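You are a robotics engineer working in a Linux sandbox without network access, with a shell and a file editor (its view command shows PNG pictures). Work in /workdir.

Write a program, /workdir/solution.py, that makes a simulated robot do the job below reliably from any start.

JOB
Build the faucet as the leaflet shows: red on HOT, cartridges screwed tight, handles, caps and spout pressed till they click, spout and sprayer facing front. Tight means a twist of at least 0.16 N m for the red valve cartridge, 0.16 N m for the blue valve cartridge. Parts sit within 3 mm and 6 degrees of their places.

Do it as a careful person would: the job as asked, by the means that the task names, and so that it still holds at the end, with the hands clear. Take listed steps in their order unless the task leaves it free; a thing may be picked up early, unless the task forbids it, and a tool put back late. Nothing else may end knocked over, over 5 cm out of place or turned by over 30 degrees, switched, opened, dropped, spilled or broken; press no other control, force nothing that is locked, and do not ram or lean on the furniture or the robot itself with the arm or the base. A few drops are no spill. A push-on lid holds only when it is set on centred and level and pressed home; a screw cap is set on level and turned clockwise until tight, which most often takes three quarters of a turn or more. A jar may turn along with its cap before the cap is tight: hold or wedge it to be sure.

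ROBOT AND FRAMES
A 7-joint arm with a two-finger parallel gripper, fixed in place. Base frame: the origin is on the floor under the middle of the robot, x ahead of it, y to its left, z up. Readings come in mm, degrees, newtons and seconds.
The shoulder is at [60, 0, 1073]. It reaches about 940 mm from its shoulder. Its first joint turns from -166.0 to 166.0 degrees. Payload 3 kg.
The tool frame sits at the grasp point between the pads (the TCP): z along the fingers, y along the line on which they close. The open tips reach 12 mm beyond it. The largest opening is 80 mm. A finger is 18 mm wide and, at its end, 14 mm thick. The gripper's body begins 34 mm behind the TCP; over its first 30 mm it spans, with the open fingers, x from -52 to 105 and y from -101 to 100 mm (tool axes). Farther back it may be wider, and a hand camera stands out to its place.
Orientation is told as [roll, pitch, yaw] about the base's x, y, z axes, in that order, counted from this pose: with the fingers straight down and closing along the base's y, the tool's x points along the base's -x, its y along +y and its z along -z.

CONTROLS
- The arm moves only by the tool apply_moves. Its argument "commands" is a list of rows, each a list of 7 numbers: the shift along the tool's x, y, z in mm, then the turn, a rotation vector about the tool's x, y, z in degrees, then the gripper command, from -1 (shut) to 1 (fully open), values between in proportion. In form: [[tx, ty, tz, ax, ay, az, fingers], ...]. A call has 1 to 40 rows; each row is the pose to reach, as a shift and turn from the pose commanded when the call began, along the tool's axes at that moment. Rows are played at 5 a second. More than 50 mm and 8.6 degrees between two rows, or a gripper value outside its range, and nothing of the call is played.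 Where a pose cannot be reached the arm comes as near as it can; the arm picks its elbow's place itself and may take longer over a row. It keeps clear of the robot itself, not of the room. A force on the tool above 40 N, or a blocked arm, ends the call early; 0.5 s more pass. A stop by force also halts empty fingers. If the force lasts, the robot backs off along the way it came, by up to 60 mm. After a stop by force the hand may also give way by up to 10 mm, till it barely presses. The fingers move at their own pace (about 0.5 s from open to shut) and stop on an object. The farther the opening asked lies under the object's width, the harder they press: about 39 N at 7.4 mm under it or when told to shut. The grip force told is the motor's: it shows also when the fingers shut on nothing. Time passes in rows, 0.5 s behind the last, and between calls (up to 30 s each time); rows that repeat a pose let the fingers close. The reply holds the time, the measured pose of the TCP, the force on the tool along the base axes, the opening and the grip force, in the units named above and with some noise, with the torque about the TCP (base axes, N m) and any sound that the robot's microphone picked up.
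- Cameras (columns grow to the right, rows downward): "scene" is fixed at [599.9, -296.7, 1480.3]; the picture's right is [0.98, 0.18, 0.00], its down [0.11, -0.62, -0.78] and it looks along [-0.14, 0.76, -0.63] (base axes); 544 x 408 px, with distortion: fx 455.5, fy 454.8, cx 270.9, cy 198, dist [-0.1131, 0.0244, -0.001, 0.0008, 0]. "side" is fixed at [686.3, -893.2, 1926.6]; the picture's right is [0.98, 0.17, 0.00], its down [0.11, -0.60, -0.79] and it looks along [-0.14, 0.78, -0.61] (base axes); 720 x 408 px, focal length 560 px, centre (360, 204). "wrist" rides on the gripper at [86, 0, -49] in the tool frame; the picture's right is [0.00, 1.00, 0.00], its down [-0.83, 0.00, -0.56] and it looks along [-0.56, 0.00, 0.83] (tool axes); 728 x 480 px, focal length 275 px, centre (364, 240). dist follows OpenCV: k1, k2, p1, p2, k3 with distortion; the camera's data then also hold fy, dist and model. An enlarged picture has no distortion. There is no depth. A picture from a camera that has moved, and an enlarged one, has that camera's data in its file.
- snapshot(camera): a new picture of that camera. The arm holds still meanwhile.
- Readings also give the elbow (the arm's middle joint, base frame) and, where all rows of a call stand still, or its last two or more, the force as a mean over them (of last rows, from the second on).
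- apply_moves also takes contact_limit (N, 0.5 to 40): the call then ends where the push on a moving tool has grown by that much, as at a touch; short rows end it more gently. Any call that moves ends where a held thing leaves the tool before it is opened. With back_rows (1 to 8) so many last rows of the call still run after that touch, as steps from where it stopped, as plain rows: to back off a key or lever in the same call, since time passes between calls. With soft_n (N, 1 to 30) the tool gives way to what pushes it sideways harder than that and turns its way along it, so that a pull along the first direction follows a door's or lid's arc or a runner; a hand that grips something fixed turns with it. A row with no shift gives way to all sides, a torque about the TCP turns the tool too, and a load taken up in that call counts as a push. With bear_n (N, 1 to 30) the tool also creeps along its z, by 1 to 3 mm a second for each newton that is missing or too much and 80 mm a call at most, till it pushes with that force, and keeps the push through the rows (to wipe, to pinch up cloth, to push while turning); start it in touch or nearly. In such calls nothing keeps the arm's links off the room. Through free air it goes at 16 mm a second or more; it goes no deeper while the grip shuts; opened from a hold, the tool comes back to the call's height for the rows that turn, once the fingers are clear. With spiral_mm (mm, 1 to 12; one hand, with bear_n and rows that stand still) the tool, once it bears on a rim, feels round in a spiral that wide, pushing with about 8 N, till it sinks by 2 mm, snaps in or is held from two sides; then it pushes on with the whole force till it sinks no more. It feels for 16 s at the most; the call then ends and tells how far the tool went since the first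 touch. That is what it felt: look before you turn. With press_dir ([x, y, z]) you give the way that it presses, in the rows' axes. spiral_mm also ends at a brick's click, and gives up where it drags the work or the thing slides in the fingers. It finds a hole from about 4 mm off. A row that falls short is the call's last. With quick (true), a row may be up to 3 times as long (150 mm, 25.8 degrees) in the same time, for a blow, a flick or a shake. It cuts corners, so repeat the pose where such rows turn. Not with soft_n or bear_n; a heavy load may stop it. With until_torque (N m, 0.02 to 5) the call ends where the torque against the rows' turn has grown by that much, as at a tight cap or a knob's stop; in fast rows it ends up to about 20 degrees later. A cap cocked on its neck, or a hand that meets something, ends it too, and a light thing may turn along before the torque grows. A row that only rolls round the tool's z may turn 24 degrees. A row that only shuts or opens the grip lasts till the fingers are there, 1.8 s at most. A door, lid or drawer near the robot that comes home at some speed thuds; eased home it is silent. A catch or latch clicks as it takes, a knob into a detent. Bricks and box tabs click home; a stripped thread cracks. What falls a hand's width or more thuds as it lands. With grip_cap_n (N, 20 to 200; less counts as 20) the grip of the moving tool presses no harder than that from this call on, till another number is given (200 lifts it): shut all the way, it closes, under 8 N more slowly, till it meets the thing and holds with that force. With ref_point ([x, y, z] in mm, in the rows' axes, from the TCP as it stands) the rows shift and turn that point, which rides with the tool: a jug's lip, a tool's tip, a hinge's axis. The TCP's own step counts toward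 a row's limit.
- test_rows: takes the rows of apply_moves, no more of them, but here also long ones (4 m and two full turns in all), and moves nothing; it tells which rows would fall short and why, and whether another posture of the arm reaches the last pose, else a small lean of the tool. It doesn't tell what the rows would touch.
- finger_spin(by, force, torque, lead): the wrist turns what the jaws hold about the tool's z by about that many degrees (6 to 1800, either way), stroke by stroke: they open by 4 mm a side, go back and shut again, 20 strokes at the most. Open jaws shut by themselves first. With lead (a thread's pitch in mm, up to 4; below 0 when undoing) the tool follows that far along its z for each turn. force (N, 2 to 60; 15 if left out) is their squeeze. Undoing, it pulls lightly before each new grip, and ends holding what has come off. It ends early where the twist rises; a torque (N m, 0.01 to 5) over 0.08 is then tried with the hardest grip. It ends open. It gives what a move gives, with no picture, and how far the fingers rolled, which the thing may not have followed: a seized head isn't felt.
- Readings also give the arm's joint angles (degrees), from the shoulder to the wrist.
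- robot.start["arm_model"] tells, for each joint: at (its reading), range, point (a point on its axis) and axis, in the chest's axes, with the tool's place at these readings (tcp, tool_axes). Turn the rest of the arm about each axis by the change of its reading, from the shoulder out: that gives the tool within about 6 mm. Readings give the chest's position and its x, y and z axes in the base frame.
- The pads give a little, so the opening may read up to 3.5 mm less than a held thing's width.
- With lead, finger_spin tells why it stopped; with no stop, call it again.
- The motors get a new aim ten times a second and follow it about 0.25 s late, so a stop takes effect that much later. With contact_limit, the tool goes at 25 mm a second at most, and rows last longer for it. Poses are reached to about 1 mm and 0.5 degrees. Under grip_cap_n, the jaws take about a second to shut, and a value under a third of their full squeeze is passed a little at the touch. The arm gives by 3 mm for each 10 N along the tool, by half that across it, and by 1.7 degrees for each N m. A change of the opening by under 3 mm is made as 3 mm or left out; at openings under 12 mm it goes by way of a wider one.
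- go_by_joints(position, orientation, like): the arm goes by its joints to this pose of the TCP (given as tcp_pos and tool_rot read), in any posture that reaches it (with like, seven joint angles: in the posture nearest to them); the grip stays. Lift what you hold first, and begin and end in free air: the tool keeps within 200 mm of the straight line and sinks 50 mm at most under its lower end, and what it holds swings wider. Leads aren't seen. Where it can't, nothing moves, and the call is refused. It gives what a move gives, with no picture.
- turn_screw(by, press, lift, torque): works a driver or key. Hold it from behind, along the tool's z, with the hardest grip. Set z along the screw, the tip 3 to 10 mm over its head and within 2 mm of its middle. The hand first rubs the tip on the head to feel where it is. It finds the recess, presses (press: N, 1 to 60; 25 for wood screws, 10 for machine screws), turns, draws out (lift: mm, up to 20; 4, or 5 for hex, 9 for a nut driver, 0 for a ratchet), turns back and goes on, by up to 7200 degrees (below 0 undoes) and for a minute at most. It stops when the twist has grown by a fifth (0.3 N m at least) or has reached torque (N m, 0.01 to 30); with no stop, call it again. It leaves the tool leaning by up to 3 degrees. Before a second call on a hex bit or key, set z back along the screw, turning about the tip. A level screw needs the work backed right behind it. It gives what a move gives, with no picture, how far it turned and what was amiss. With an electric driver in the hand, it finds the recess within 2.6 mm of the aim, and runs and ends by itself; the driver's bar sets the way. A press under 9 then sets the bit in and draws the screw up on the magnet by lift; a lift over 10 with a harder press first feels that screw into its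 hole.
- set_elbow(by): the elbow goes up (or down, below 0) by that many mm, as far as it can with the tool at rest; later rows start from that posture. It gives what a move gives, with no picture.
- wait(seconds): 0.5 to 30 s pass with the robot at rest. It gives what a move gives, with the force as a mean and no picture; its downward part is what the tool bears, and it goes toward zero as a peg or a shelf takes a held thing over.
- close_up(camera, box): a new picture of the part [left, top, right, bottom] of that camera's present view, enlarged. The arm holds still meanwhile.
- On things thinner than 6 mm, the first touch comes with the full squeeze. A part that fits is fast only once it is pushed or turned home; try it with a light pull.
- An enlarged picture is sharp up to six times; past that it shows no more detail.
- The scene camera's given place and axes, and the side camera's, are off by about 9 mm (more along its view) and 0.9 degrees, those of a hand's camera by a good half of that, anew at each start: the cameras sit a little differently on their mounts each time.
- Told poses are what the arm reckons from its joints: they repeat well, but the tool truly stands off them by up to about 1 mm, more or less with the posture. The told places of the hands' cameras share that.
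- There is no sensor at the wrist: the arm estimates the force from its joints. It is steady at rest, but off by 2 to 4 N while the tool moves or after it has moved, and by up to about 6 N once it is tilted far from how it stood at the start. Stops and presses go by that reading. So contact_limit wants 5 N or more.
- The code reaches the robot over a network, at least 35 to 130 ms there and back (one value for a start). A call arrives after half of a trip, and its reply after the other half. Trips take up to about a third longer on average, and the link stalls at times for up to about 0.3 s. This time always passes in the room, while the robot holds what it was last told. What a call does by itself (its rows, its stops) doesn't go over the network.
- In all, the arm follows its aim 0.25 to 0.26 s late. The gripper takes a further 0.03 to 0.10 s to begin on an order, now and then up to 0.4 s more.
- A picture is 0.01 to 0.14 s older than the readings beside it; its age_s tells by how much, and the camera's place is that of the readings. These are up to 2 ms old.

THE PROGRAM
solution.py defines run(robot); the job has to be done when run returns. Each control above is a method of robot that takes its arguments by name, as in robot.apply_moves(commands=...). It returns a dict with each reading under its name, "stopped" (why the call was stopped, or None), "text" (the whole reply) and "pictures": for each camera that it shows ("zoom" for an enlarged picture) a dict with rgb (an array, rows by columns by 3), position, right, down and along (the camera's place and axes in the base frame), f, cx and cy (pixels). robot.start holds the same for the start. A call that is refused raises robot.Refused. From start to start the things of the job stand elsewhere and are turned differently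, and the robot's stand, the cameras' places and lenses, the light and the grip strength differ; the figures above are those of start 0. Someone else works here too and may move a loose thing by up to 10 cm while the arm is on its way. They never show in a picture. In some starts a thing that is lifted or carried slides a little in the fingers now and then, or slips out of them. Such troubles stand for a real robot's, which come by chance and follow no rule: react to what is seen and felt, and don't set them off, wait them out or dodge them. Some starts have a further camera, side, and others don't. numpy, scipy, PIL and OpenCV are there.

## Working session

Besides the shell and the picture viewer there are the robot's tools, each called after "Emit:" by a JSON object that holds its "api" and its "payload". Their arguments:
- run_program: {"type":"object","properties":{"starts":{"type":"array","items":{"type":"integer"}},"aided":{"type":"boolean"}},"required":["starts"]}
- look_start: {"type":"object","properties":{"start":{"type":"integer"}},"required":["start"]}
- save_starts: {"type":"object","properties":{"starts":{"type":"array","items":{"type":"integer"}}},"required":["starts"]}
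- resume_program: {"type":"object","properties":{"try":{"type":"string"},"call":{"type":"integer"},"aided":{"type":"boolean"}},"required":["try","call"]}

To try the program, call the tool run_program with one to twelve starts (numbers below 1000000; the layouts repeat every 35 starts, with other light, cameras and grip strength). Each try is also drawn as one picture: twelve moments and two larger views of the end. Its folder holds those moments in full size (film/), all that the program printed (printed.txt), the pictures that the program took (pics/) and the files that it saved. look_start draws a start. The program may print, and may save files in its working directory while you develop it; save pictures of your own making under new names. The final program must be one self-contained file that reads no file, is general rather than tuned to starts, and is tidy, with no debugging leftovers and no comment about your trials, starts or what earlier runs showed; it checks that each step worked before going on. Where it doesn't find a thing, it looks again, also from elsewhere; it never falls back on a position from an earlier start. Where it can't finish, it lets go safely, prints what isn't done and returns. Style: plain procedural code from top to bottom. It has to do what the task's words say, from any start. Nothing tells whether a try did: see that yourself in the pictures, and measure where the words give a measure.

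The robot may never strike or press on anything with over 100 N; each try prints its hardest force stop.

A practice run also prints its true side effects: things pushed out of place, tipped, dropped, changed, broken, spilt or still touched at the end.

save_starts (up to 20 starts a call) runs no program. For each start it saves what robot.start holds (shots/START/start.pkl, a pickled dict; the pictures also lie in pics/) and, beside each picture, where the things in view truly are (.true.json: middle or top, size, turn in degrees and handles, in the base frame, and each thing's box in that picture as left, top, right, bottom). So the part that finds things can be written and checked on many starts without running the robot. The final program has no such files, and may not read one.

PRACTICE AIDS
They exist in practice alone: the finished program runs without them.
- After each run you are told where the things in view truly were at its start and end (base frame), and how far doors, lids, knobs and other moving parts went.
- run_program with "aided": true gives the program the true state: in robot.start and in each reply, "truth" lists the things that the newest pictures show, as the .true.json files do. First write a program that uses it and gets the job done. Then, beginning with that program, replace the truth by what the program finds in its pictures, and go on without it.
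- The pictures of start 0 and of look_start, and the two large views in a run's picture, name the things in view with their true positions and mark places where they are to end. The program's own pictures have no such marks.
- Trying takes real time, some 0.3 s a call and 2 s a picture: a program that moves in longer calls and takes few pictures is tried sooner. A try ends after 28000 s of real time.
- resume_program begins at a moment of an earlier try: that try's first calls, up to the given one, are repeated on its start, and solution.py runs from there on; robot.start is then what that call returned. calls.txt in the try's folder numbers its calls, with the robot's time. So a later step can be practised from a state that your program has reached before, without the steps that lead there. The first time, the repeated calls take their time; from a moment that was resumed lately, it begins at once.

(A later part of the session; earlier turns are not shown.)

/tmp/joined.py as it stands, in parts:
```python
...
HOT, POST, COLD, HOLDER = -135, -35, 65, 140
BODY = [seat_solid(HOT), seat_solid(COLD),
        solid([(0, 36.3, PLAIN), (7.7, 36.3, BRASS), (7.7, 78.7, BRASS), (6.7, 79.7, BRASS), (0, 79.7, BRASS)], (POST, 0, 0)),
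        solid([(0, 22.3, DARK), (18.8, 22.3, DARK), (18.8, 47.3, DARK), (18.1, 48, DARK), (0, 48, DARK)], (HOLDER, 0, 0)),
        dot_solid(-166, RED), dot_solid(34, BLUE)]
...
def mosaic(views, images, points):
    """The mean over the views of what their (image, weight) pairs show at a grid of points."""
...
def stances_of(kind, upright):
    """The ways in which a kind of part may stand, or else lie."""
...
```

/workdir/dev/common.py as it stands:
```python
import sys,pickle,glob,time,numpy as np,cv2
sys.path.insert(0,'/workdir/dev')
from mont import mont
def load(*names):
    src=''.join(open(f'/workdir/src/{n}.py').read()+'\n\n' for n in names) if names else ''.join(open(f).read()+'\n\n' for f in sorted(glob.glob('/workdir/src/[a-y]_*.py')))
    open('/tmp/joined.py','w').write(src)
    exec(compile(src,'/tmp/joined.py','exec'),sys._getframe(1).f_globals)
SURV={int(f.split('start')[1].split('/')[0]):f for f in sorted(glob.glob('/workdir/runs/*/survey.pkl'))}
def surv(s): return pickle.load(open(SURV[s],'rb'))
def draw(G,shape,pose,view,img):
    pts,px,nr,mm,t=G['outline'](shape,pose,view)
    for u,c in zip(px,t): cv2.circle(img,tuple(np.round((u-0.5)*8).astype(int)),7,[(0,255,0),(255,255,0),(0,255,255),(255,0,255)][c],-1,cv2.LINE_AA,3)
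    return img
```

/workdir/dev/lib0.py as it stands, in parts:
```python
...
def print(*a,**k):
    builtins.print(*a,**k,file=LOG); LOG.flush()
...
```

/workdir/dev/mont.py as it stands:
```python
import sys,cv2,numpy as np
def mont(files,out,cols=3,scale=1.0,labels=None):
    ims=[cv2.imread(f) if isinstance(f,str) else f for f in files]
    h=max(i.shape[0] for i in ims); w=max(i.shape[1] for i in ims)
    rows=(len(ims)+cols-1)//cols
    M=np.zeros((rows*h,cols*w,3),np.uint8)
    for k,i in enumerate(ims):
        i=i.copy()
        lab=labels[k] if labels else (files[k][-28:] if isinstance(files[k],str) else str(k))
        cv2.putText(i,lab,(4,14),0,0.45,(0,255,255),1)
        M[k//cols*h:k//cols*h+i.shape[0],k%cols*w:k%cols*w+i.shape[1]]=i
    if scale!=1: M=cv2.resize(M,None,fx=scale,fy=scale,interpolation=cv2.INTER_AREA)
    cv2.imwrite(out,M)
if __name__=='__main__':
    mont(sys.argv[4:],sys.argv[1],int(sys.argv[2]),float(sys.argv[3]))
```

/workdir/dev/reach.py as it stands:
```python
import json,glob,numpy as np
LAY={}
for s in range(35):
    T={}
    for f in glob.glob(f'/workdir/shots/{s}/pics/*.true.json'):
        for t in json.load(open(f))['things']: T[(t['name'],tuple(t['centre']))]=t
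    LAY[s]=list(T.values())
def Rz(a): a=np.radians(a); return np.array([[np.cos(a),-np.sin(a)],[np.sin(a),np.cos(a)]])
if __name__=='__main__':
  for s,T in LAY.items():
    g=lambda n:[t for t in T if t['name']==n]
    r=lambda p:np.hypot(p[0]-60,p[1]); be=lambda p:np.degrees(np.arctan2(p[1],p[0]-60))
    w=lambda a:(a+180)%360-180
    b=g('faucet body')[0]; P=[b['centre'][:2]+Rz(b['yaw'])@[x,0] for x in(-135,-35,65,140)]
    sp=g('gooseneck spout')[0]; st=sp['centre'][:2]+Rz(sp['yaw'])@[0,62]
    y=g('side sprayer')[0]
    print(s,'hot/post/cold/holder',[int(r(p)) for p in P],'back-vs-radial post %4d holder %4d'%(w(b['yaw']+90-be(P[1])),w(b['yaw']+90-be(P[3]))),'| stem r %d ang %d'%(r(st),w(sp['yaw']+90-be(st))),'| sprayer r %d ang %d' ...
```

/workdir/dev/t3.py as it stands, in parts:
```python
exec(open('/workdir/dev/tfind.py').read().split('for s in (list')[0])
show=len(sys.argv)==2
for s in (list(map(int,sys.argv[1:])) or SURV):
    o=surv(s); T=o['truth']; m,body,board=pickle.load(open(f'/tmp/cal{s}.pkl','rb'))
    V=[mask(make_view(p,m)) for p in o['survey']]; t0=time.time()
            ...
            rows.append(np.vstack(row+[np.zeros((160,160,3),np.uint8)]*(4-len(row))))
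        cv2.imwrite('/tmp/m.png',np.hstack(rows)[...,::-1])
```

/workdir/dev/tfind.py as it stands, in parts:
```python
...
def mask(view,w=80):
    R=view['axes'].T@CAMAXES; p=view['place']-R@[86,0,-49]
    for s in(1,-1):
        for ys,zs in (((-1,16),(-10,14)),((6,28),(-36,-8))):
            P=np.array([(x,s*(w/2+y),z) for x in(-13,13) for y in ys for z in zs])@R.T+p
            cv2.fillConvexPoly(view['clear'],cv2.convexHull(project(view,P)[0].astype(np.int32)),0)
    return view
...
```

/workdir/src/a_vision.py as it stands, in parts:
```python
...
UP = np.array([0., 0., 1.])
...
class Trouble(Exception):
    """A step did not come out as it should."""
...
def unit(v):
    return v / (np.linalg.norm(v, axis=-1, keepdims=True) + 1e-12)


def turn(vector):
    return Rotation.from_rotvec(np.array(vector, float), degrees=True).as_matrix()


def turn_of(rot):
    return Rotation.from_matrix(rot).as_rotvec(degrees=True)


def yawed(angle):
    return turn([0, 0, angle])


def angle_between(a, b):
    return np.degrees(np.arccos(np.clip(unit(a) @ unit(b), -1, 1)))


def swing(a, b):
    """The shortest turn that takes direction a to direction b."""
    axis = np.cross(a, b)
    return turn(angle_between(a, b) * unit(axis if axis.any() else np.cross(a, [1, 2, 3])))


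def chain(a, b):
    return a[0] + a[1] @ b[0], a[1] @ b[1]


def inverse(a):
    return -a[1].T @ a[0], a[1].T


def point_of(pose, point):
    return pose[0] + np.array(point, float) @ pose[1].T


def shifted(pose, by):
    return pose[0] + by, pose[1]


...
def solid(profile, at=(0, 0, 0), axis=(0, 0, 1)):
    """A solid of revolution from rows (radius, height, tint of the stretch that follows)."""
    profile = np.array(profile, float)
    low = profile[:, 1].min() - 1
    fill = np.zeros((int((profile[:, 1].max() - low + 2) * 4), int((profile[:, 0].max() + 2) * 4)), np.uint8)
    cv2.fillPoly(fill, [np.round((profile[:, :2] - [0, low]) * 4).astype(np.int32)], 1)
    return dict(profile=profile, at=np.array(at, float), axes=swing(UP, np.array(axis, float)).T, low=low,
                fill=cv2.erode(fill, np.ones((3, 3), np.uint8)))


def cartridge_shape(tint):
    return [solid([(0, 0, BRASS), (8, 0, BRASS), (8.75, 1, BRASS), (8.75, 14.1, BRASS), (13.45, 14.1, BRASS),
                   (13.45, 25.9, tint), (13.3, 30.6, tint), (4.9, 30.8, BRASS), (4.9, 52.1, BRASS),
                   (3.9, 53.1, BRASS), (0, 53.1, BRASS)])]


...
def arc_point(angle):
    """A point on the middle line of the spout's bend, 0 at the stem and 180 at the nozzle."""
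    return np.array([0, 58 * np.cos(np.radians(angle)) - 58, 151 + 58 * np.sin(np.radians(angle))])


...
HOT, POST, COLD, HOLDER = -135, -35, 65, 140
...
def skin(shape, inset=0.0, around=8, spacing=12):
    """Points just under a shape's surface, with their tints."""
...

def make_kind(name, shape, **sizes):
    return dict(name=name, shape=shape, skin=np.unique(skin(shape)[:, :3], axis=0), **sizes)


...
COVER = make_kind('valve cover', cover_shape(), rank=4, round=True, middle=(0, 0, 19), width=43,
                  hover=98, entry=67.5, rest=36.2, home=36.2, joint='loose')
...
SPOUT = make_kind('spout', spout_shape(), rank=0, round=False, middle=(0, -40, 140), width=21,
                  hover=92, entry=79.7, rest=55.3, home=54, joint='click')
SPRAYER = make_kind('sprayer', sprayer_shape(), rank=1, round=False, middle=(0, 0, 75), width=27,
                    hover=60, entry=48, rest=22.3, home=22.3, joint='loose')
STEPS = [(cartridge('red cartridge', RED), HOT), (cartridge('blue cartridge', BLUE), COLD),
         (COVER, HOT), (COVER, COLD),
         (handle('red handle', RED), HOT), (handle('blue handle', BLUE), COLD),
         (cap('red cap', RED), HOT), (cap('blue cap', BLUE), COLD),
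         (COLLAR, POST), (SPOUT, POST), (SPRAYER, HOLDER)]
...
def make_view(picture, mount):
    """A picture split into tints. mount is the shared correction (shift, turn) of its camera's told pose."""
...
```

```bash
cd /workdir; cat > src/c_plan.py <<'EOF'
# ---------------------------------------------------------------- room and reach

SHOULDER = np.array([60., 0., 1073.])
TOOL_DOWN = np.diag([-1., 1., -1.])
GAP = 8
APPROACH = 45

# Stands on the kit board: x, y, radius, height.
STANDS = [(-240, 80, 13, 14), (240, 80, 13, 14), (-350, 120, 20, 34), (340, 100, 15, 20)]

# Balls (x, y, z, radius) round the palm, the camera and the wrist, in the tool's frame.
PALM = np.array([(x, y, -34, 4) for x in (-21, 0, 21) for y in np.linspace(-100, 100, 11)]
                + [(0, y, -72, 36) for y in np.linspace(-72, 72, 5)] + [(-36, y, -60, 23) for y in (-25, 0, 25)]
                + [(92, 0, -63, 23), (70, 0, -78, 19), (45, 0, -88, 19)] + [(0, 0, z, 51) for z in (-135, -170, -210, -250)])


def bearing_of(point):
    return np.degrees(np.arctan2(point[1], point[0] - SHOULDER[0]))


def radius_of(point):
    return np.hypot(point[0] - SHOULDER[0], point[1])


def at_bearing(bearing, radius, height):
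    return SHOULDER * [1, 1, 0] + yawed(bearing) @ [radius, 0, height]


def pointing(yaw, tilt=0):
    """The fingers down with the camera looking towards yaw; a tilt below 0 lifts its view."""
    return yawed(yaw) @ TOOL_DOWN @ turn([0, tilt, 0])


def backed(pose, by):
    return shifted(pose, -by * pose[1][:, 2])


def hand_balls(opening):
    finger = [(x, y, z, 0) for x in (-9, 9) for y, z in ((0, 12), (14, 12), (0, 0), (14, 0), (0, -15), (18, -15), (26, -26))]
    finger = np.array(finger + [(0, 7, z, 7) for z in (5, -6, -17)]) + [0, opening / 2, 0, 0]
    return np.vstack([finger, finger * [1, -1, 1, 1], PALM])


def block(pose, middle, half, radius=0):
    """An obstacle: a box whose upright edges are grown by a radius, so also a cylinder."""
    return np.r_[point_of(pose, middle), pose[1].ravel(), half, radius]


def blocks_of(shape, pose):
    blocks = []
    for piece in shape:
        for bottom, top, radius in piece['drums']:
            blocks.append(block(chain(pose, (piece['at'], piece['axes'].T)), (0, 0, (top + bottom) / 2),
                                (0, 0, (top - bottom) / 2), radius))
    return blocks


def body_blocks(shape, body):
    return [block(body, (0, 0, 11.2), (175, 55, 11.2)), block(body, (POST, 0, 29), (100, 0, 7.3), 31)] + blocks_of(shape, body)


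def board_blocks(board):
    """The board with its stands, the table under it, the leaflet that leans behind it and the wall on its left."""
    leaflet = chain(board, (np.array([0, 192, -12]), turn([-25, 0, 0])))
    return ([block(board, (0, 0, -6), (420, 165, 6)), block(board, (0, 150, -62), (900, 370, 50)),
             block(leaflet, (15, 20, 150), (435, 20, 150)), block(board, (-650, 0, 300), (100, 900, 600))]
            + [block(board, (x, y, height / 2), (0, 0, height / 2), radius) for x, y, radius, height in STANDS])


def gaps(points, blocks):
    """How far each point is from the nearest block, below 0 inside one; exact up to 60 mm."""
    flat, nearest = points.reshape(-1, 3), np.full(points.size // 3, 125.)
    for each in blocks:
        near = np.flatnonzero(((flat - each[:3]) ** 2).sum(1) < (np.linalg.norm(each[12:15]) + each[15] + 125) ** 2)
        x, y, z = (abs((flat[near] - each[:3]) @ each[3:12].reshape(3, 3)) - each[12:15]).T
        side = np.hypot(np.maximum(x, 0), np.maximum(y, 0)) + np.minimum(np.maximum(x, y), 0) - each[15]
        gap = np.hypot(np.maximum(side, 0), np.maximum(z, 0)) + np.minimum(np.maximum(side, z), 0)
        nearest[near] = np.minimum(nearest[near], gap)
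    return nearest.reshape(points.shape[:-1])


def postures(places, rots):
    """How the arm stands at tool poses: points on its forearm, its stretch, and its last three joints' angles."""
    along = rots[:, :, 2]
    flange = places - 207 * along
    forearm = unit(flange - SHOULDER) - 0.6 * UP
    for _ in range(3):
        out = unit(forearm - along * (forearm * along).sum(1, keepdims=True))
        wrist = flange - 88 * out
        span = np.linalg.norm(wrist - SHOULDER, axis=1, keepdims=True)
        ahead = unit(wrist - SHOULDER)
        above = unit(UP - ahead * ahead[:, 2:])
        bend = np.arccos(np.clip((392.8 ** 2 + span ** 2 - 326.6 ** 2) / (2 * 392.8 * span), -1, 1))
        forearm = ahead * np.cos(bend + 0.211) - above * np.sin(bend + 0.211)
    upward = ahead * np.sin(bend + 0.211) + above * np.cos(bend + 0.211)
    links = wrist[:, None] + (above * np.sin(bend) - ahead * np.cos(bend))[:, None] * np.array([[0], [70], [140], [220]])
    links[:, 1:3] += 45 * np.cross(ahead, above)[:, None]
    twist = np.degrees(np.arctan2((along * np.cross(ahead, above)).sum(1), -(along * upward).sum(1)))
    pitch = np.degrees(np.arccos(np.clip((along * forearm).sum(1), -1, 1)))
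    roll = np.degrees(np.arctan2((out * rots[:, :, 1]).sum(1), -(out * rots[:, :, 0]).sum(1)))
    return links, span[:, 0], twist, pitch, (roll + 225) % 360 - 225


def strain(places, rots, balls, blocks):
    """How awkward each tool pose is for the arm and the room round it; infinite where it can't be taken."""
    links, span, twist, pitch, roll = postures(places, rots)
    cost = np.maximum(span - 690, 0) * 0.6 + np.maximum(25 - pitch, 0) + np.maximum(abs(roll + 45) - 135, 0) * 0.4
    able = (span < 714) & (span > 240) & (abs(twist) < 115) & (pitch > 10) & (pitch < 150) & (abs(roll + 45) < 156)
    cost[~able] = np.inf
    points = places[able, None] + balls[:, :3] @ rots[able].transpose(0, 2, 1)
    room = np.c_[gaps(points, blocks) - balls[:, 3], gaps(links[able], blocks) - 68]
    tight = np.maximum(1 - room / (14 + np.r_[balls[:, 3], [68] * 4] ** 0.5 * 4), 0) ** 2
    cost[able] += np.where(room.min(1, initial=99) < 1.5, np.inf, 2 * tight.sum(1) + 20 * tight.max(1, initial=0))
    return cost


def strain_of(poses, balls, blocks):
    return strain(np.array([pose[0] for pose in poses]), np.array([pose[1] for pose in poses]), balls, blocks)


# ---------------------------------------------------------------- choosing grasps

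def round_grasps(kind):
    rows = []
    for lean in np.arange(-180, 180, 7.5):
        across = abs(np.sin(np.radians(lean)))
        for back in (0.5, 3, 5.5, 8, 10.5):
            if back * across < 6.5:
                rots = [pointing(spin, lean) for spin in range(0, 360, 15)]
                rows.append(([backed((kind['middle'], rot), back) for rot in rots], abs(back - 3) * (1.5 + 2 * across)))
    return rows


def spout_grasps():
    spots = [(arc_point(angle), turn([angle, 0, 0]), abs(angle - 60) * 0.15) for angle in np.arange(7.5, 175, 15)]
    spots += [(np.array([0, 0, height]), np.eye(3), 15) for height in (100, 130)]
    return [([backed((place, tube @ pointing(spin, lean)), 1)], cost + abs(abs(lean) - 90) * 0.1 + abs(spin % 180 - 90) * 0.3)
            for place, tube, cost in spots for spin in range(0, 360, 30)
            for lean in np.r_[-142.5:-30:7.5, 37.5:150:7.5]]


def sprayer_grasps():
    rows = [([backed((95 * UP, pointing(spin, lean)), 3)], 0) for spin in (90, 270) for lean in range(-60, 61, 5)]
    return rows + [([backed((height * UP, pointing(spin, lean)), 1)], 10) for height in (55, 70)
                   for spin in range(0, 360, 15) for lean in np.r_[-75:-30:7.5, 37.5:80:7.5]]


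def grasps_of(kind):
    """Tool poses in a part's frame, in rows that hold it alike, with a cost for each row."""
    if 'grasps' not in kind:
        rows = round_grasps(kind) if kind['round'] else spout_grasps() if kind is SPOUT else sprayer_grasps()
        places, rots = (np.array([[pose[i] for pose in row] for row, _ in rows]) for i in (0, 1))
        balls = hand_balls(kind['width'] + 2 * GAP)
        points = places[:, :1] + balls[:, :3] @ rots[:, 0].transpose(0, 2, 1)
        free = (gaps(points, blocks_of(kind['shape'], (np.zeros(3), np.eye(3)))) - balls[:, 3]).min(1) > 1.5
        kind['grasps'] = places[free], rots[free], np.array([cost for _, cost in rows])[free]
    return kind['grasps']


def stop_costs(kind, places, rots, rise, blocks):
    """The cost of tool poses at which a part is taken or left, with the ways back along the tool and up."""
    lean = np.degrees(np.arccos(np.clip(-rots[:, 2, 2], -1, 1)))
    cost = np.where(lean < 78, 0.25 * lean + 0.004 * lean ** 2 + 0.02 * abs(postures(places, rots)[4]), np.inf)
    balls = hand_balls(kind['width'] + 2 * GAP)
    for back, up, weight in ((0, 0, 1), (APPROACH, 0, 0.3), (0, rise, 0.3), (APPROACH / 2, 0, 0.01), (0, rise / 2, 0.01)):
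        left = np.isfinite(cost)
        cost[left] += weight * strain(places[left] - back * rots[left, :, 2] + up * UP, rots[left], balls, blocks)
    return cost


def grasp_costs(kind, pose, rise, blocks):
    places, rots, _ = grasps_of(kind)
    cost = stop_costs(kind, point_of(pose, places).reshape(-1, 3), (pose[1] @ rots).reshape(-1, 3, 3), rise, blocks)
    return cost.reshape(places.shape[:2])


def home_site(kind, body, x, yaw=0):
    """Where a part goes on the body: its pose once it has slid down, and the rises over that to meet and to aim."""
    return dict(pose=chain(body, (np.array([x, 0, kind['rest']]), yawed(yaw))), x=x, final=yaw == 0,
                entry=kind['entry'] - kind['rest'], hover=kind['hover'] - kind['rest'])


def spare_sites(kind, body, x, board, blocks):
    """Places where a part can be left to be taken anew, each with a cost."""
    if not kind['round']:
        return [(home_site(kind, body, x, yaw), 0) for yaw in range(30, 360, 30)]
    spots = [point_of(board, (along, across, 0)) for along in range(-360, 361, 40) for across in range(-120, 121, 40)]
    room = gaps(np.array(spots) + 10 * UP, blocks[2:])
    merit = np.minimum(room, 90) - 0.15 * abs(np.array([radius_of(spot) for spot in spots]) - 580)
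    stances = [(stance, 0) for stance in stances_of(kind, True)] + [(stance, 40) for stance in stances_of(kind, False)[:12:2]]
    return [(dict(pose=(spots[best] + (height + 2) * UP - rot @ kind['middle'] * [1, 1, 0], rot), x=None, final=False,
                  entry=2, hover=30), cost)
            for best in np.argsort(-merit)[:2] if room[best] > 40 for (rot, height), cost in stances]


def plan_transfer(thing, x, body, board, blocks, whim):
    """A grasp (tool pose in the part's frame) and a site: the part's place, or a stop that leads there.

    whim is a function that gives random costs, so that a second go differs from the first.
    """
    kind = thing['kind']
    places, rots, own = grasps_of(kind)
    take = grasp_costs(kind, thing['pose'], thing['rise'], blocks) + own[:, None]
    take += whim(take.shape)
    site = home_site(kind, body, x)
    leave = grasp_costs(kind, site['pose'], site['hover'], blocks).min(1)
    costs = take.min(1) + leave
    best = costs.min(), costs.argmin(), site
    if best[0] > 130:
        for site, cost in spare_sites(kind, body, x, board, blocks):
            there = grasp_costs(kind, site['pose'], site['hover'], blocks).min(1)
            costs = take.min(1) + there + cost + min((there + own + leave).min(), 400) + 30
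            best = min(best, (costs.min(), costs.argmin(), site), key=lambda each: each[0])
    total, row, site = best
    if not np.isfinite(total):
        raise Trouble(f"the hand has no way to take the {kind['name']} to its place")
    thing['cost'] = total  # dev
    return (places[row, take[row].argmin()], rots[row, take[row].argmin()]), site


# ---------------------------------------------------------------- choosing ways

def coordinates(pose, roll):
    """A tool pose as position, yaw and lean, with the yaw wound as the wrist's roll has it."""
    lean = swing(-UP, pose[1][:, 2])
    yaw = turn_of(lean.T @ pose[1] @ TOOL_DOWN)[2]
    near = bearing_of(pose[0]) - roll
    return np.r_[pose[0], (yaw - near + 180) % 360 - 180 + near, turn_of(lean)]


def through(stations, step):
    """Tool poses along straight lines through stations, given as coordinates."""
    poses = []
    for a, b in zip(stations, stations[1:]):
        count = int(np.ceil(max(np.linalg.norm((b - a)[:3]) / step, (abs(b - a)[3] + np.linalg.norm((b - a)[4:])) / 7.5)))
        poses += [(q[:3], turn(q[4:]) @ pointing(q[3])) for q in np.linspace(a, b, count + 1)[1:]]
    return poses


def plan_route(start, roll, goal, balls, blocks):
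    """Tool poses from start to goal that keep clear of the blocks, low and short where that can be."""
    ends = [coordinates(start, roll), coordinates(goal, postures(goal[0][None], goal[1][None])[4][0])]
    best = np.inf, None
    for rise, radius in sorted(((rise, radius) for rise in (0, 35, 80, 140, 210, 290) for radius in (990, 680, 540, 450)),
                               key=lambda way: way[0] + (990 - way[1]) / 5):
        detour = (rise + (990 - radius) / 5) * 0.05
        if detour < best[0]:
            height = max(start[0][2], goal[0][2]) + rise
            raised = [np.r_[q[:2], height, q[3:]] for q in ends]
            drawn = [np.r_[at_bearing(bearing_of(q), min(radius_of(q), radius), height), q[3:]] for q in ends]
            for stations in ([raised[0], *drawn, raised[1]], drawn):
                poses = through([ends[0], *stations, ends[1]], 18) or [goal]
                cost = strain_of(poses[1:] + [goal], balls, blocks)
                best = min(best, (cost.max() + 0.1 * cost.sum() + detour, [ends[0], *stations, ends[1]]), key=lambda each: each[0])
    if best[1] is None:
        raise Trouble('there is no clear way for the hand')
    return through(best[1], 32)
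EOF
python3 - <<'EOF'
p='/workdir/src/a_vision.py'; s=open(p).read()
old=s[s.index("    return dict(profile=profile, at="):s.index("def cartridge_shape")]
new='''    drums = [(z0, z1, max(r0, r1)) for (r0, z0, _), (r1, z1, _) in zip(profile, profile[1:]) if z1 > z0 + 0.5]
    return dict(profile=profile, at=np.array(at, float), axes=swing(UP, np.array(axis, float)).T, low=low, drums=drums,
                fill=cv2.erode(fill, np.ones((3, 3), np.uint8)))


'''
s=s.replace(old,new)
s=s.replace("def make_kind(name, shape, **sizes):\n    return dict(name=name, shape=shape, skin=np.unique(skin(shape)[:, :3], axis=0), **sizes)",
"def make_kind(name, shape, middle, **facts):\n    return dict(name=name, shape=shape, skin=np.unique(skin(shape)[:, :3], axis=0), middle=np.array(middle, float), **facts)")
open(p,'w').write(s)
EOF
cat > dev/tplan.py <<'EOF'
import sys; sys.path.insert(0,'/workdir/dev')
from common import *
from reach import LAY
load('a_vision','b_find','c_plan')
import json
for s in (0,1,32): print([t for t in LAY[s] if t['tilt']>10][:2])
print(postures(np.array([[251,366.4,1015.5]]),TOOL_DOWN[None])[1:])
for k in (STEPS[0][0],COVER,SPOUT,SPRAYER):
    t=time.time(); print(k['name'],grasps_of(k)[0].shape,time.time()-t)
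EOF
python3 dev/tplan.py
```

```text
[{'name': 'valve cover', 'centre': [240.0, 472.0, 764.0], 'size': [44.0, 42.0, 36.0], 'yaw': 133.0, 'tilt': 20, 'foot_top_z': [740.0, 788.0], 'box': [169, 207, 191, 230]}]
[{'name': 'red valve cartridge', 'centre': [631.0, -222.0, 767.0], 'size': [28.0, 28.0, 53.0], 'yaw': -166.0, 'tilt': 84, 'foot_top_z': [750.0, 783.0], 'box': [236, 143, 248, 159]}]
[{'name': 'valve cover', 'centre': [895.0, 188.0, 761.0], 'size': [44.0, 42.0, 36.0], 'yaw': -124.0, 'tilt': 90, 'foot_top_z': [734.0, 788.0], 'box': [412, 303, 443, 333]}, {'name': 'spout collar', 'centre': [423.0, 293.0, 758.0], 'size': [44.0, 44.0, 18.0], 'yaw': 174.0, 'tilt': 27, 'foot_top_z': [736.0, 780.0], 'box': [202, 223, 223, 244]}]
(array([357.91328772]), array([0.]), array([51.27976735]), array([62.46750001]))
red cartridge (196, 24, 3) 0.07315444946289062
valve cover (192, 24, 3) 0.07133698463439941
spout (2322, 1, 3) 0.6656608581542969
sprayer (191, 1, 3) 0.03351140022277832
```

```bash
cd /workdir; cat > dev/tplan.py <<'EOF'
import sys; sys.path.insert(0,'/workdir/dev')
from common import *
from reach import LAY
load('a_vision','b_find','c_plan')
MID={'cartridge':(0,0,26.5),'handle':(0,0,19.5),'cap':(0,0,7),'cover':(0,0,18),'collar':(0,0,9),'spout':(0,-57.2,110),'sprayer':(0,-8.4,56.5)}
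def world(s):
    T=list(LAY[s]); g=lambda n:[t for t in T if t['name']==n][0]
    body=(np.array([*g('faucet body')['centre'][:2],752.]),yawed(g('faucet body')['yaw']))
    board=(np.array([*g('gray kit board')['centre'][:2],752.]),yawed(g('gray kit board')['yaw']))
    things=[]
    for k,x in STEPS:
        n=k['name']; c=[t for t in T if all(w in t['name'] for w in n.split()) and (n!='spout' or 'goose' in t['name'])]
        if not c: print('missing',n); continue
        t=c[0]; T=[u for u in T if u is not t]; c=np.array(t['centre'])
        if k is SPOUT: R=yawed(t['yaw'])@turn([3,0,0])
        elif k is SPRAYER: R=yawed(t['yaw'])
        elif 'cartr' in n and t['tilt']>60:
            st=min((point_of(board,(x0,80,0)) for x0 in(-240,240)),key=lambda p:np.linalg.norm(p-c)); d=st-c
            R=yawed(np.degrees(np.arctan2(d[1],d[0])))@turn([0,t['tilt'],0])
        elif t['tilt']>60: R=yawed(t['yaw'])@turn([0,t['tilt'],0])
        else:
            l=point_of(inverse(board),c); out=np.array([0,np.sign(l[1]),0]) if abs(l[1])-165>abs(l[0])-420 else np.array([np.sign(l[0]),0,0])
            R=board[1]@turn(t['tilt']*np.cross(UP,out))
        things.append(dict(kind=k,pose=(c-R@MID[n.split()[-1]],R),rise=50,x=x))
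    return body,board,things
if __name__=='__main__':
  for s in (list(map(int,sys.argv[1:])) or range(35)):
    body,board,things=world(s); shape=list(BODY); line='%d'%s; t0=time.time()
    B=board_blocks(board)
    for x in (HOT,COLD):
        c=strain_of([(point_of(body,(x,0,64)),pointing(bearing_of(body[0])+a)) for a in range(-105,196,15)],hand_balls(42),B+body_blocks(shape,body)+sum([blocks_of(t['kind']['shape'],t['pose']) for t in things[2:]],[]))
        if not np.isfinite(c).all(): line+=' spin%d:%s'%(x,''.join('.' if np.isfinite(v) else 'X' for v in c))
    while things:
        th=things.pop(0); k=th['kind']
        blocks=B+body_blocks(shape,body)+sum([blocks_of(t['kind']['shape'],t['pose']) for t in things],[])
        for n in range(3):
            try: g,site=plan_transfer(th,th['x'],body,board,blocks,lambda sh:np.zeros(sh))
            except Trouble: line+=' !!%s'%k['name']; break
            tool=chain(th['pose'],g); l1=angle_between(tool[1][:,2],-UP); l2=angle_between(chain(site['pose'],g)[1][:,2],-UP)
            if th['cost']>75 or l1>20 or l2>20 or not site['final'] or k is SPOUT: line+=' | %s %d l%d/%d'%(k['name'],th['cost'],l1,l2)+(' g(%d,%d) cam(%d,%d)'%(*g[0][1:],*(g[1][:2,0]*9.9)) if not k['round'] else '')+('' if site['final'] else ' STAGE')
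            if site['final']: break
            th=dict(th,pose=site['pose'],rise=site['hover'])
        shape+=[dict(p,at=p['at']+[th['x'],0,k['home']]) for p in k['shape']]
    print(line,'t%d'%(time.time()-t0),flush=True)
EOF
(timeout 570 python3 dev/tplan.py $(seq 0 17) > /tmp/a.txt 2>&1 &  timeout 570 python3 dev/tplan.py $(seq 18 34) > /tmp/b.txt 2>&1; wait); cat /tmp/a.txt /tmp/b.txt
```

```text
0 spin-135:X.................... | valve cover 40 l2/22 | spout 7 l3/0 g(-65,209) cam(0,-9) t17
1 spin-135:X.................... spin65:....................X | red cartridge 88 l24/60 | spout 5 l3/0 g(-35,205) cam(0,-9) t16
Traceback (most recent call last):
  File "/workdir/dev/tplan.py", line 28, in <module>
    body,board,things=world(s); shape=list(BODY); line='%d'%s; t0=time.time()
                      ~~~~~^^^
  File "/workdir/dev/tplan.py", line 9, in world
    board=(np.array([*g('gray kit board')['centre'][:2],752.]),yawed(g('gray kit board')['yaw']))
                      ~^^^^^^^^^^^^^^^^^^
  File "/workdir/dev/tplan.py", line 7, in <lambda>
    T=list(LAY[s]); g=lambda n:[t for t in T if t['name']==n][0]
                               ~~~~~~~~~~~~~~~~~~~~~~~~~~~~~~^^^
IndexError: list index out of range
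Traceback (most recent call last):
  File "/workdir/dev/tplan.py", line 28, in <module>
    body,board,things=world(s); shape=list(BODY); line='%d'%s; t0=time.time()
                      ~~~~~^^^
  File "/workdir/dev/tplan.py", line 9, in world
    board=(np.array([*g('gray kit board')['centre'][:2],752.]),yawed(g('gray kit board')['yaw']))
                      ~^^^^^^^^^^^^^^^^^^
  File "/workdir/dev/tplan.py", line 7, in <lambda>
    T=list(LAY[s]); g=lambda n:[t for t in T if t['name']==n][0]
                               ~~~~~~~~~~~~~~~~~~~~~~~~~~~~~~^^^
IndexError: list index out of range
```

```bash
cd /workdir; python3 - <<'EOF'
p='dev/tplan.py'; s=open(p).read()
s=s.replace("""    board=(np.array([*g('gray kit board')['centre'][:2],752.]),yawed(g('gray kit board')['yaw']))
""","""    sp=g('gooseneck spout'); a=np.array(sp['centre'])-yawed(sp['yaw'])@turn([3,0,0])@MID['spout']; y=g('side sprayer'); b=np.array(y['centre'])-yawed(y['yaw'])@MID['sprayer']
    Rb=yawed(np.degrees(np.arctan2((b-a)[1],(b-a)[0]))+np.degrees(np.arctan2(20,690))); board=(np.array([*(b-Rb@[340,100,0])[:2],752.]),Rb)
    if any(t['name']=='gray kit board' for t in T): board=(np.array([*g('gray kit board')['centre'][:2],752.]),yawed(g('gray kit board')['yaw']))
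""")
open(p,'w').write(s)
EOF
(timeout 570 python3 dev/tplan.py $(seq 2 17) > /tmp/a.txt 2>&1 &  timeout 570 python3 dev/tplan.py $(seq 18 34) > /tmp/b.txt 2>&1; wait); cat /tmp/a.txt /tmp/b.txt
```

```text
2 spin-135:X.................... spin65:....................X | valve cover 86 l6/30 | spout 5 l3/0 g(-35,205) cam(0,-9) t20
3 spin-135:X.................... | spout collar 66 l32/0 | spout 12 l10/7 g(-65,209) cam(0,-9) t14
4 spin-135:X.................... spin65:....................X | spout 5 l3/0 g(-35,205) cam(0,-9) t18
5 spin-135:X.................... spin65:....................X !!valve cover | spout 5 l3/0 g(-35,205) cam(0,-9) t23
6 spin-135:X.................... | red cartridge 110 l9/75 !!valve cover | spout collar 84 l14/15 | spout 7 l3/0 g(-65,209) cam(0,-9) t19
7 spin-135:....................X | blue cartridge 86 l26/60 | valve cover 41 l8/30 | spout 73 l18/15 g(-80,205) cam(0,-9) STAGE | spout 22 l7/7 g(-22,198) cam(0,9) | sprayer 189 l75/75 g(0,55) cam(-1,1) STAGE t18
8 spin-135:X.................... | blue cartridge 119 l15/75 | spout 4 l3/0 g(-35,205) cam(0,-9) t15
9 spin-135:....................X | spout 54 l24/23 g(-22,197) cam(-3,-9) t14
10 spin-135:....................X | red cartridge 38 l22/22 | spout collar 87 l11/22 | spout 66 l25/22 g(-80,205) cam(0,-9) STAGE | spout 10 l7/7 g(-35,205) cam(0,-9) t17
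11 spin-135:X.................... spin65:....................X | red cartridge 214 l14/7 STAGE | red cartridge 76 l30/60 | spout 4 l3/0 g(-35,205) cam(0,-9) t25
12 spin-135:X.................... spin65:....................X | spout 6 l3/0 g(-50,209) cam(0,-9) t19
13 spin-135:....................X spin65:X.................... | blue cartridge 205 l0/0 STAGE | blue cartridge 81 l52/37 | valve cover 49 l14/37 | spout 7 l3/0 g(-35,205) cam(0,9) t23
14 spin-135:X.................... | spout 4 l3/0 g(-35,205) cam(0,-9) t17
15 spin-135:X.................... | spout collar 79 l14/15 | spout 7 l3/0 g(-65,209) cam(0,-9) t13
16 spin-135:X.................... spin65:....................X | valve cover 49 l22/22 | spout 4 l3/0 g(-35,205) cam(0,-9) t18
17 spin-135:X.................... | spout 15 l10/7 g(-80,205) cam(0,-9) t14
18 spin-135:X.................... | spout 4 l3/0 g(-35,205) cam(0,-9) t20
19 spin-135:X.................... spin65:....................X | valve cover 77 l10/37 | spout 4 l3/0 g(-35,205) cam(0,-9) t16
20 spin-135:X.................... spin65:....................X | red cartridge 207 l0/7 STAGE | red cartridge 82 l52/37 | valve cover 75 l13/30 | spout collar 89 l20/15 | spout 4 l3/0 g(-35,205) cam(0,-9) t24
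21 spin-135:X.................... | blue cartridge 97 l37/52 | spout 16 l10/7 g(-80,205) cam(0,-9) t16
22 spin-135:....................X | valve cover 41 l1/22 | valve cover 49 l7/30 | spout 68 l18/15 g(-93,197) cam(0,-9) STAGE | spout 13 l7/7 g(-22,198) cam(0,9) t17
23 spin-135:X.................... spin65:....................X | spout 4 l3/0 g(-35,205) cam(0,-9) t18
24 spin-135:X.................... | spout 7 l3/0 g(-50,209) cam(0,-9) t15
25 spin-135:X.................... | blue cartridge 229 l16/22 STAGE | blue cartridge 80 l45/45 | spout 10 l3/0 g(-65,209) cam(0,-9) t21
26 | blue cartridge 70 l40/45 | spout 13 l10/7 g(-50,209) cam(0,-9) t17
27 spin-135:....................X spin65:X.................... | valve cover 57 l22/22 | spout 7 l3/0 g(-35,205) cam(0,9) t20
28 spin-135:X.................... | spout 16 l10/7 g(-80,205) cam(0,-9) t17
29 spin-135:....................X spin65:X.................... | spout 7 l3/0 g(-35,205) cam(0,9) t19
30 spin-135:X.................... spin65:....................X !!valve cover | spout 5 l3/0 g(-35,205) cam(0,-9) t22
31 spin-135:X.................... spin65:....................X | spout 5 l3/0 g(-35,205) cam(0,-9) t17
32 spin-135:X.................... | valve cover 55 l22/22 !!valve cover | spout collar 102 l13/22 | spout 7 l3/0 g(-65,209) cam(0,-9) t19
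33 spin-135:X.................... | spout 8 l3/0 g(-65,209) cam(0,-9) t12
34 spin-135:....................X spin65:X.................... | spout collar 62 l31/0 | spout 7 l3/0 g(-35,205) cam(0,9) t15
```

```bash
cd /workdir; cat > dev/t4.py <<'EOF'
from tplan import *
ims=[]
for s in map(int,sys.argv[1:]):
    body,board,things=world(s); im=np.full((520,1000,3),255,np.uint8)
    P=lambda p:(point_of(inverse(board),p)[...,:2]*[1,-1]+[520,320]).astype(np.int32)
    cv2.rectangle(im,(100,155),(940,485),(150,150,150))
    cv2.polylines(im,[P(point_of(body,[(-175,-55,0),(175,-55,0),(175,55,0),(-175,55,0)]))],True,(0,120,0))
    for x,y,r,h in STANDS: cv2.circle(im,(520+x,320-y),r,(180,180,180),2)
    for r in (600,800): cv2.circle(im,tuple(P(SHOULDER)),r,(255,200,200),1)
    for t in things+[dict(kind=dict(skin=skin(BODY)[:,:3],name=''),pose=body)]:
        for u in P(point_of(t['pose'],t['kind']['skin'])): cv2.circle(im,tuple(u),1,(0,0,255) if 'red' in t['kind']['name'] else (255,0,0) if 'blue' in t['kind']['name'] else (0,0,0),-1)
    for t in LAY[s]:
        if 'leaflet' in t['name']:
            cv2.polylines(im,[P(point_of((np.array(t['centre']),yawed(t['yaw'])),np.array([(-1,-1,0),(1,-1,0),(1,1,0),(-1,1,0)])*t['size']/2))],True,(0,160,255))
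        if 'cover' in t['name']: print(s,point_of(inverse(board),t['centre']).round(),t['tilt'],round(radius_of(t['centre'])),t['yaw']-turn_of(board[1])[2])
    cv2.putText(im,str(s),(20,40),0,1,(0,0,0),2); ims.append(cv2.resize(im,None,fx=.75,fy=.75,interpolation=cv2.INTER_AREA))
cv2.imwrite('/tmp/m.png',np.vstack([np.hstack(ims[i:i+2]) for i in range(0,len(ims),2)]))
EOF
rm -f /tmp/m.png; cd dev; python3 t4.py 5 6 30 32 7 11
```

```text
5 [-414.   62.   18.] 0 708 -71.00000000000001
5 [ 312. -122.   18.] 0 441 222.0
6 [-419.  127.   18.] 0 876 143.04425273805887
6 [ 107. -143.   18.] 0 502 -111.95574726194113
30 [-419.  121.   18.] 0 839 132.0
30 [390. 156.  18.] 0 755 7.105427357601002e-15
32 [-140.  162.   18.] 0 813 93.0
32 [455.  94.   9.] 90 856 -78.0
7 [-102. -158.   18.] 0 530 -51.0
7 [  42. -182.   13.] 22 471 -62.0
11 [-130. -151.   18.] 0 454 52.0
11 [270. 166.  18.] 0 774 262.0
```

View /tmp/m.png

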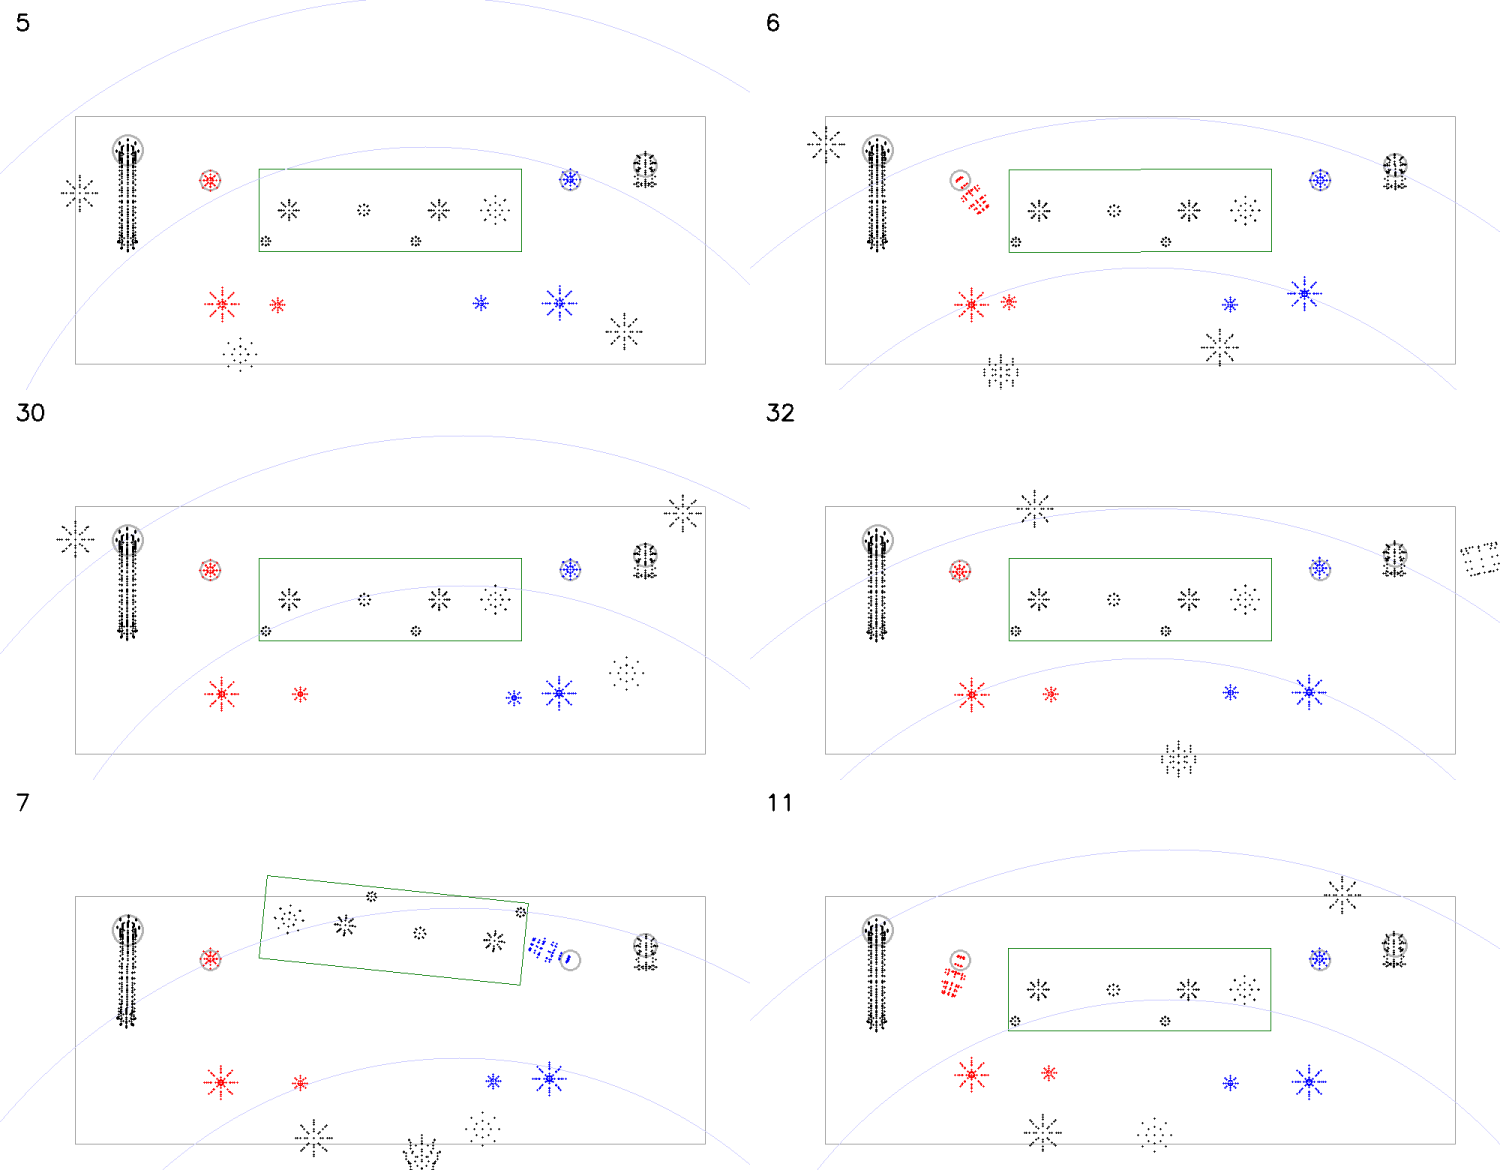

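```bash
cd /workdir; cat > dev/t5.py <<'EOF'
exec(open('/workdir/dev/tfind.py').read().split('for s in (list')[0])
ims=[]
for s in (6,32,2,8,12,20):
    o=surv(s); m,body,board=pickle.load(open(f'/tmp/cal{s}.pkl','rb'))
    V=[mask(make_view(p,m)) for p in o['survey']]
    x,y=np.meshgrid(np.arange(-700,700,2.),np.arange(450,-300,-2.)); P=point_of(board,np.dstack([x,y,-12+0*x]))
    t,c=mosaic(V,[((v['rgb']*v['clear'][...,None]).astype(np.float32),v['clear'].astype(np.float32)) for v in V],P)
    im=np.clip(t/np.maximum(c,.1),0,255).astype(np.uint8).copy()
    for X in (-650,-600,-550,-500): cv2.line(im,((X+700)//2,0),((X+700)//2,375),(0,255,0),1)
    cv2.putText(im,str(s),(640,360),0,1,(255,0,0),2); ims.append(im)
cv2.imwrite('/tmp/m.png',np.vstack([np.hstack(ims[i:i+2]) for i in range(0,len(ims),2)])[...,::-1])
EOF
rm -f /tmp/m.png; python3 dev/t5.py; grep -v "^ " dev/summ.txt | head -5; python3 - <<'EOF'
import sys; sys.path.insert(0,'/workdir/dev')
from tplan import *
for s in SURV:
    T=surv(s)['truth']; b=[t for t in T if 'board' in t['name']][0]; l=[t for t in T if 'leaflet' in t['name']]
    bd=(np.array(b['centre']),yawed(b['yaw']))
    print(s,b['centre'][:2],b['yaw'],[(point_of(inverse(bd),t['centre']).round()[:2],t['size']) for t in l], 'robot',point_of(inverse(bd),SHOULDER).round()[:2])
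EOF
```

```text
0 tcp [251.0, 366.4, 1015.5] [0.0, 0.0, 0.0] ['scene', 'wrist', 'side'] body [549.0, 473.0, 792.0] -46.0 [350.0, 110.0, 80.0] sh [-0.0, 0.2, 1073.2]
1 tcp [426.9, -274.9, 1014.8] [0.1, 0.0, 0.0] ['scene', 'wrist', 'side'] body [453.0, -356.0, 792.0] -137.0 [350.0, 110.0, 80.0] sh [-0.2, -0.1, 1073.2]
2 tcp [35.6, 476.8, 1082.1] [-0.1, 0.0, 0.0] ['scene', 'wrist', 'side'] body [394.0, 472.0, 792.0] -46.0 [350.0, 110.0, 80.0] sh [0.1, 0.0, 1073.2]
3 tcp [463.7, 216.1, 1096.7] [0.0, 0.0, 0.0] ['scene', 'wrist', 'side'] body [446.0, 626.0, 792.0] -44.0 [350.0, 110.0, 80.0] sh [-0.0, -0.1, 1073.0]
4 tcp [435.4, 213.0, 1053.5] [-0.1, 0.1, 0.1] ['scene', 'wrist', 'side'] body [670.0, 60.0, 792.0] -90.0 [350.0, 110.0, 80.0] sh [0.1, -0.1, 1073.1]
0 [520.0, 445.0] -46.0 [(array([-46., 339.]), [420.0, 193.0, 265.0])] robot [   1. -640.]
10 [488.0, 556.0] -44.0 [(array([ 51., 326.]), [420.0, 193.0, 265.0])] robot [  78. -697.]
6 [502.0, 456.0] -45.0 [(array([-69., 311.]), [420.0, 193.0, 265.0])] robot [  10. -635.]
12 [323.0, 484.0] -45.0 [(array([-27., 338.]), [420.0, 193.0, 265.0])] robot [ 156. -528.]
13 [596.0, 47.0] -91.0 [(array([ 84., 316.]), [420.0, 193.0, 265.0])] robot [  56. -535.]
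19 [313.0, -444.0] -134.0 [(array([ 17., 306.]), [420.0, 193.0, 265.0])] robot [-144. -490.]
2 [366.0, 444.0] -46.0 [(array([-126.,  334.]), [420.0, 193.0, 265.0])] robot [ 107. -529.]
20 [524.0, -137.0] -90.0 [(array([-102.,  349.]), [420.0, 193.0, 265.0])] robot [-137. -464.]
22 [602.0, -379.0] -135.0 [(array([-11., 332.]), [420.0, 193.0, 265.0])] robot [ 115. -651.]
26 [400.0, 498.0] -44.0 [(array([ 67., 330.]), [420.0, 193.0, 265.0])] robot [ 101. -594.]
3 [375.0, 522.0] -42.0 [(array([114., 301.]), [420.0, 193.0, 265.0])] robot [ 115. -599.]
32 [511.0, 450.0] -46.0 [(array([183., 309.]), [420.0, 193.0, 265.0])] robot [  10. -637.]
34 [446.0, -315.0] -138.0 [(array([-99., 327.]), [420.0, 193.0, 265.0])] robot [  76. -492.]
7 [436.0, 539.0] -43.0 [(array([ 16., 301.]), [420.0, 193.0, 265.0])] robot [  93. -651.]
8 [646.0, -53.0] -91.0 [(array([-55., 301.]), [420.0, 193.0, 265.0])] robot [ -43. -587.]
```

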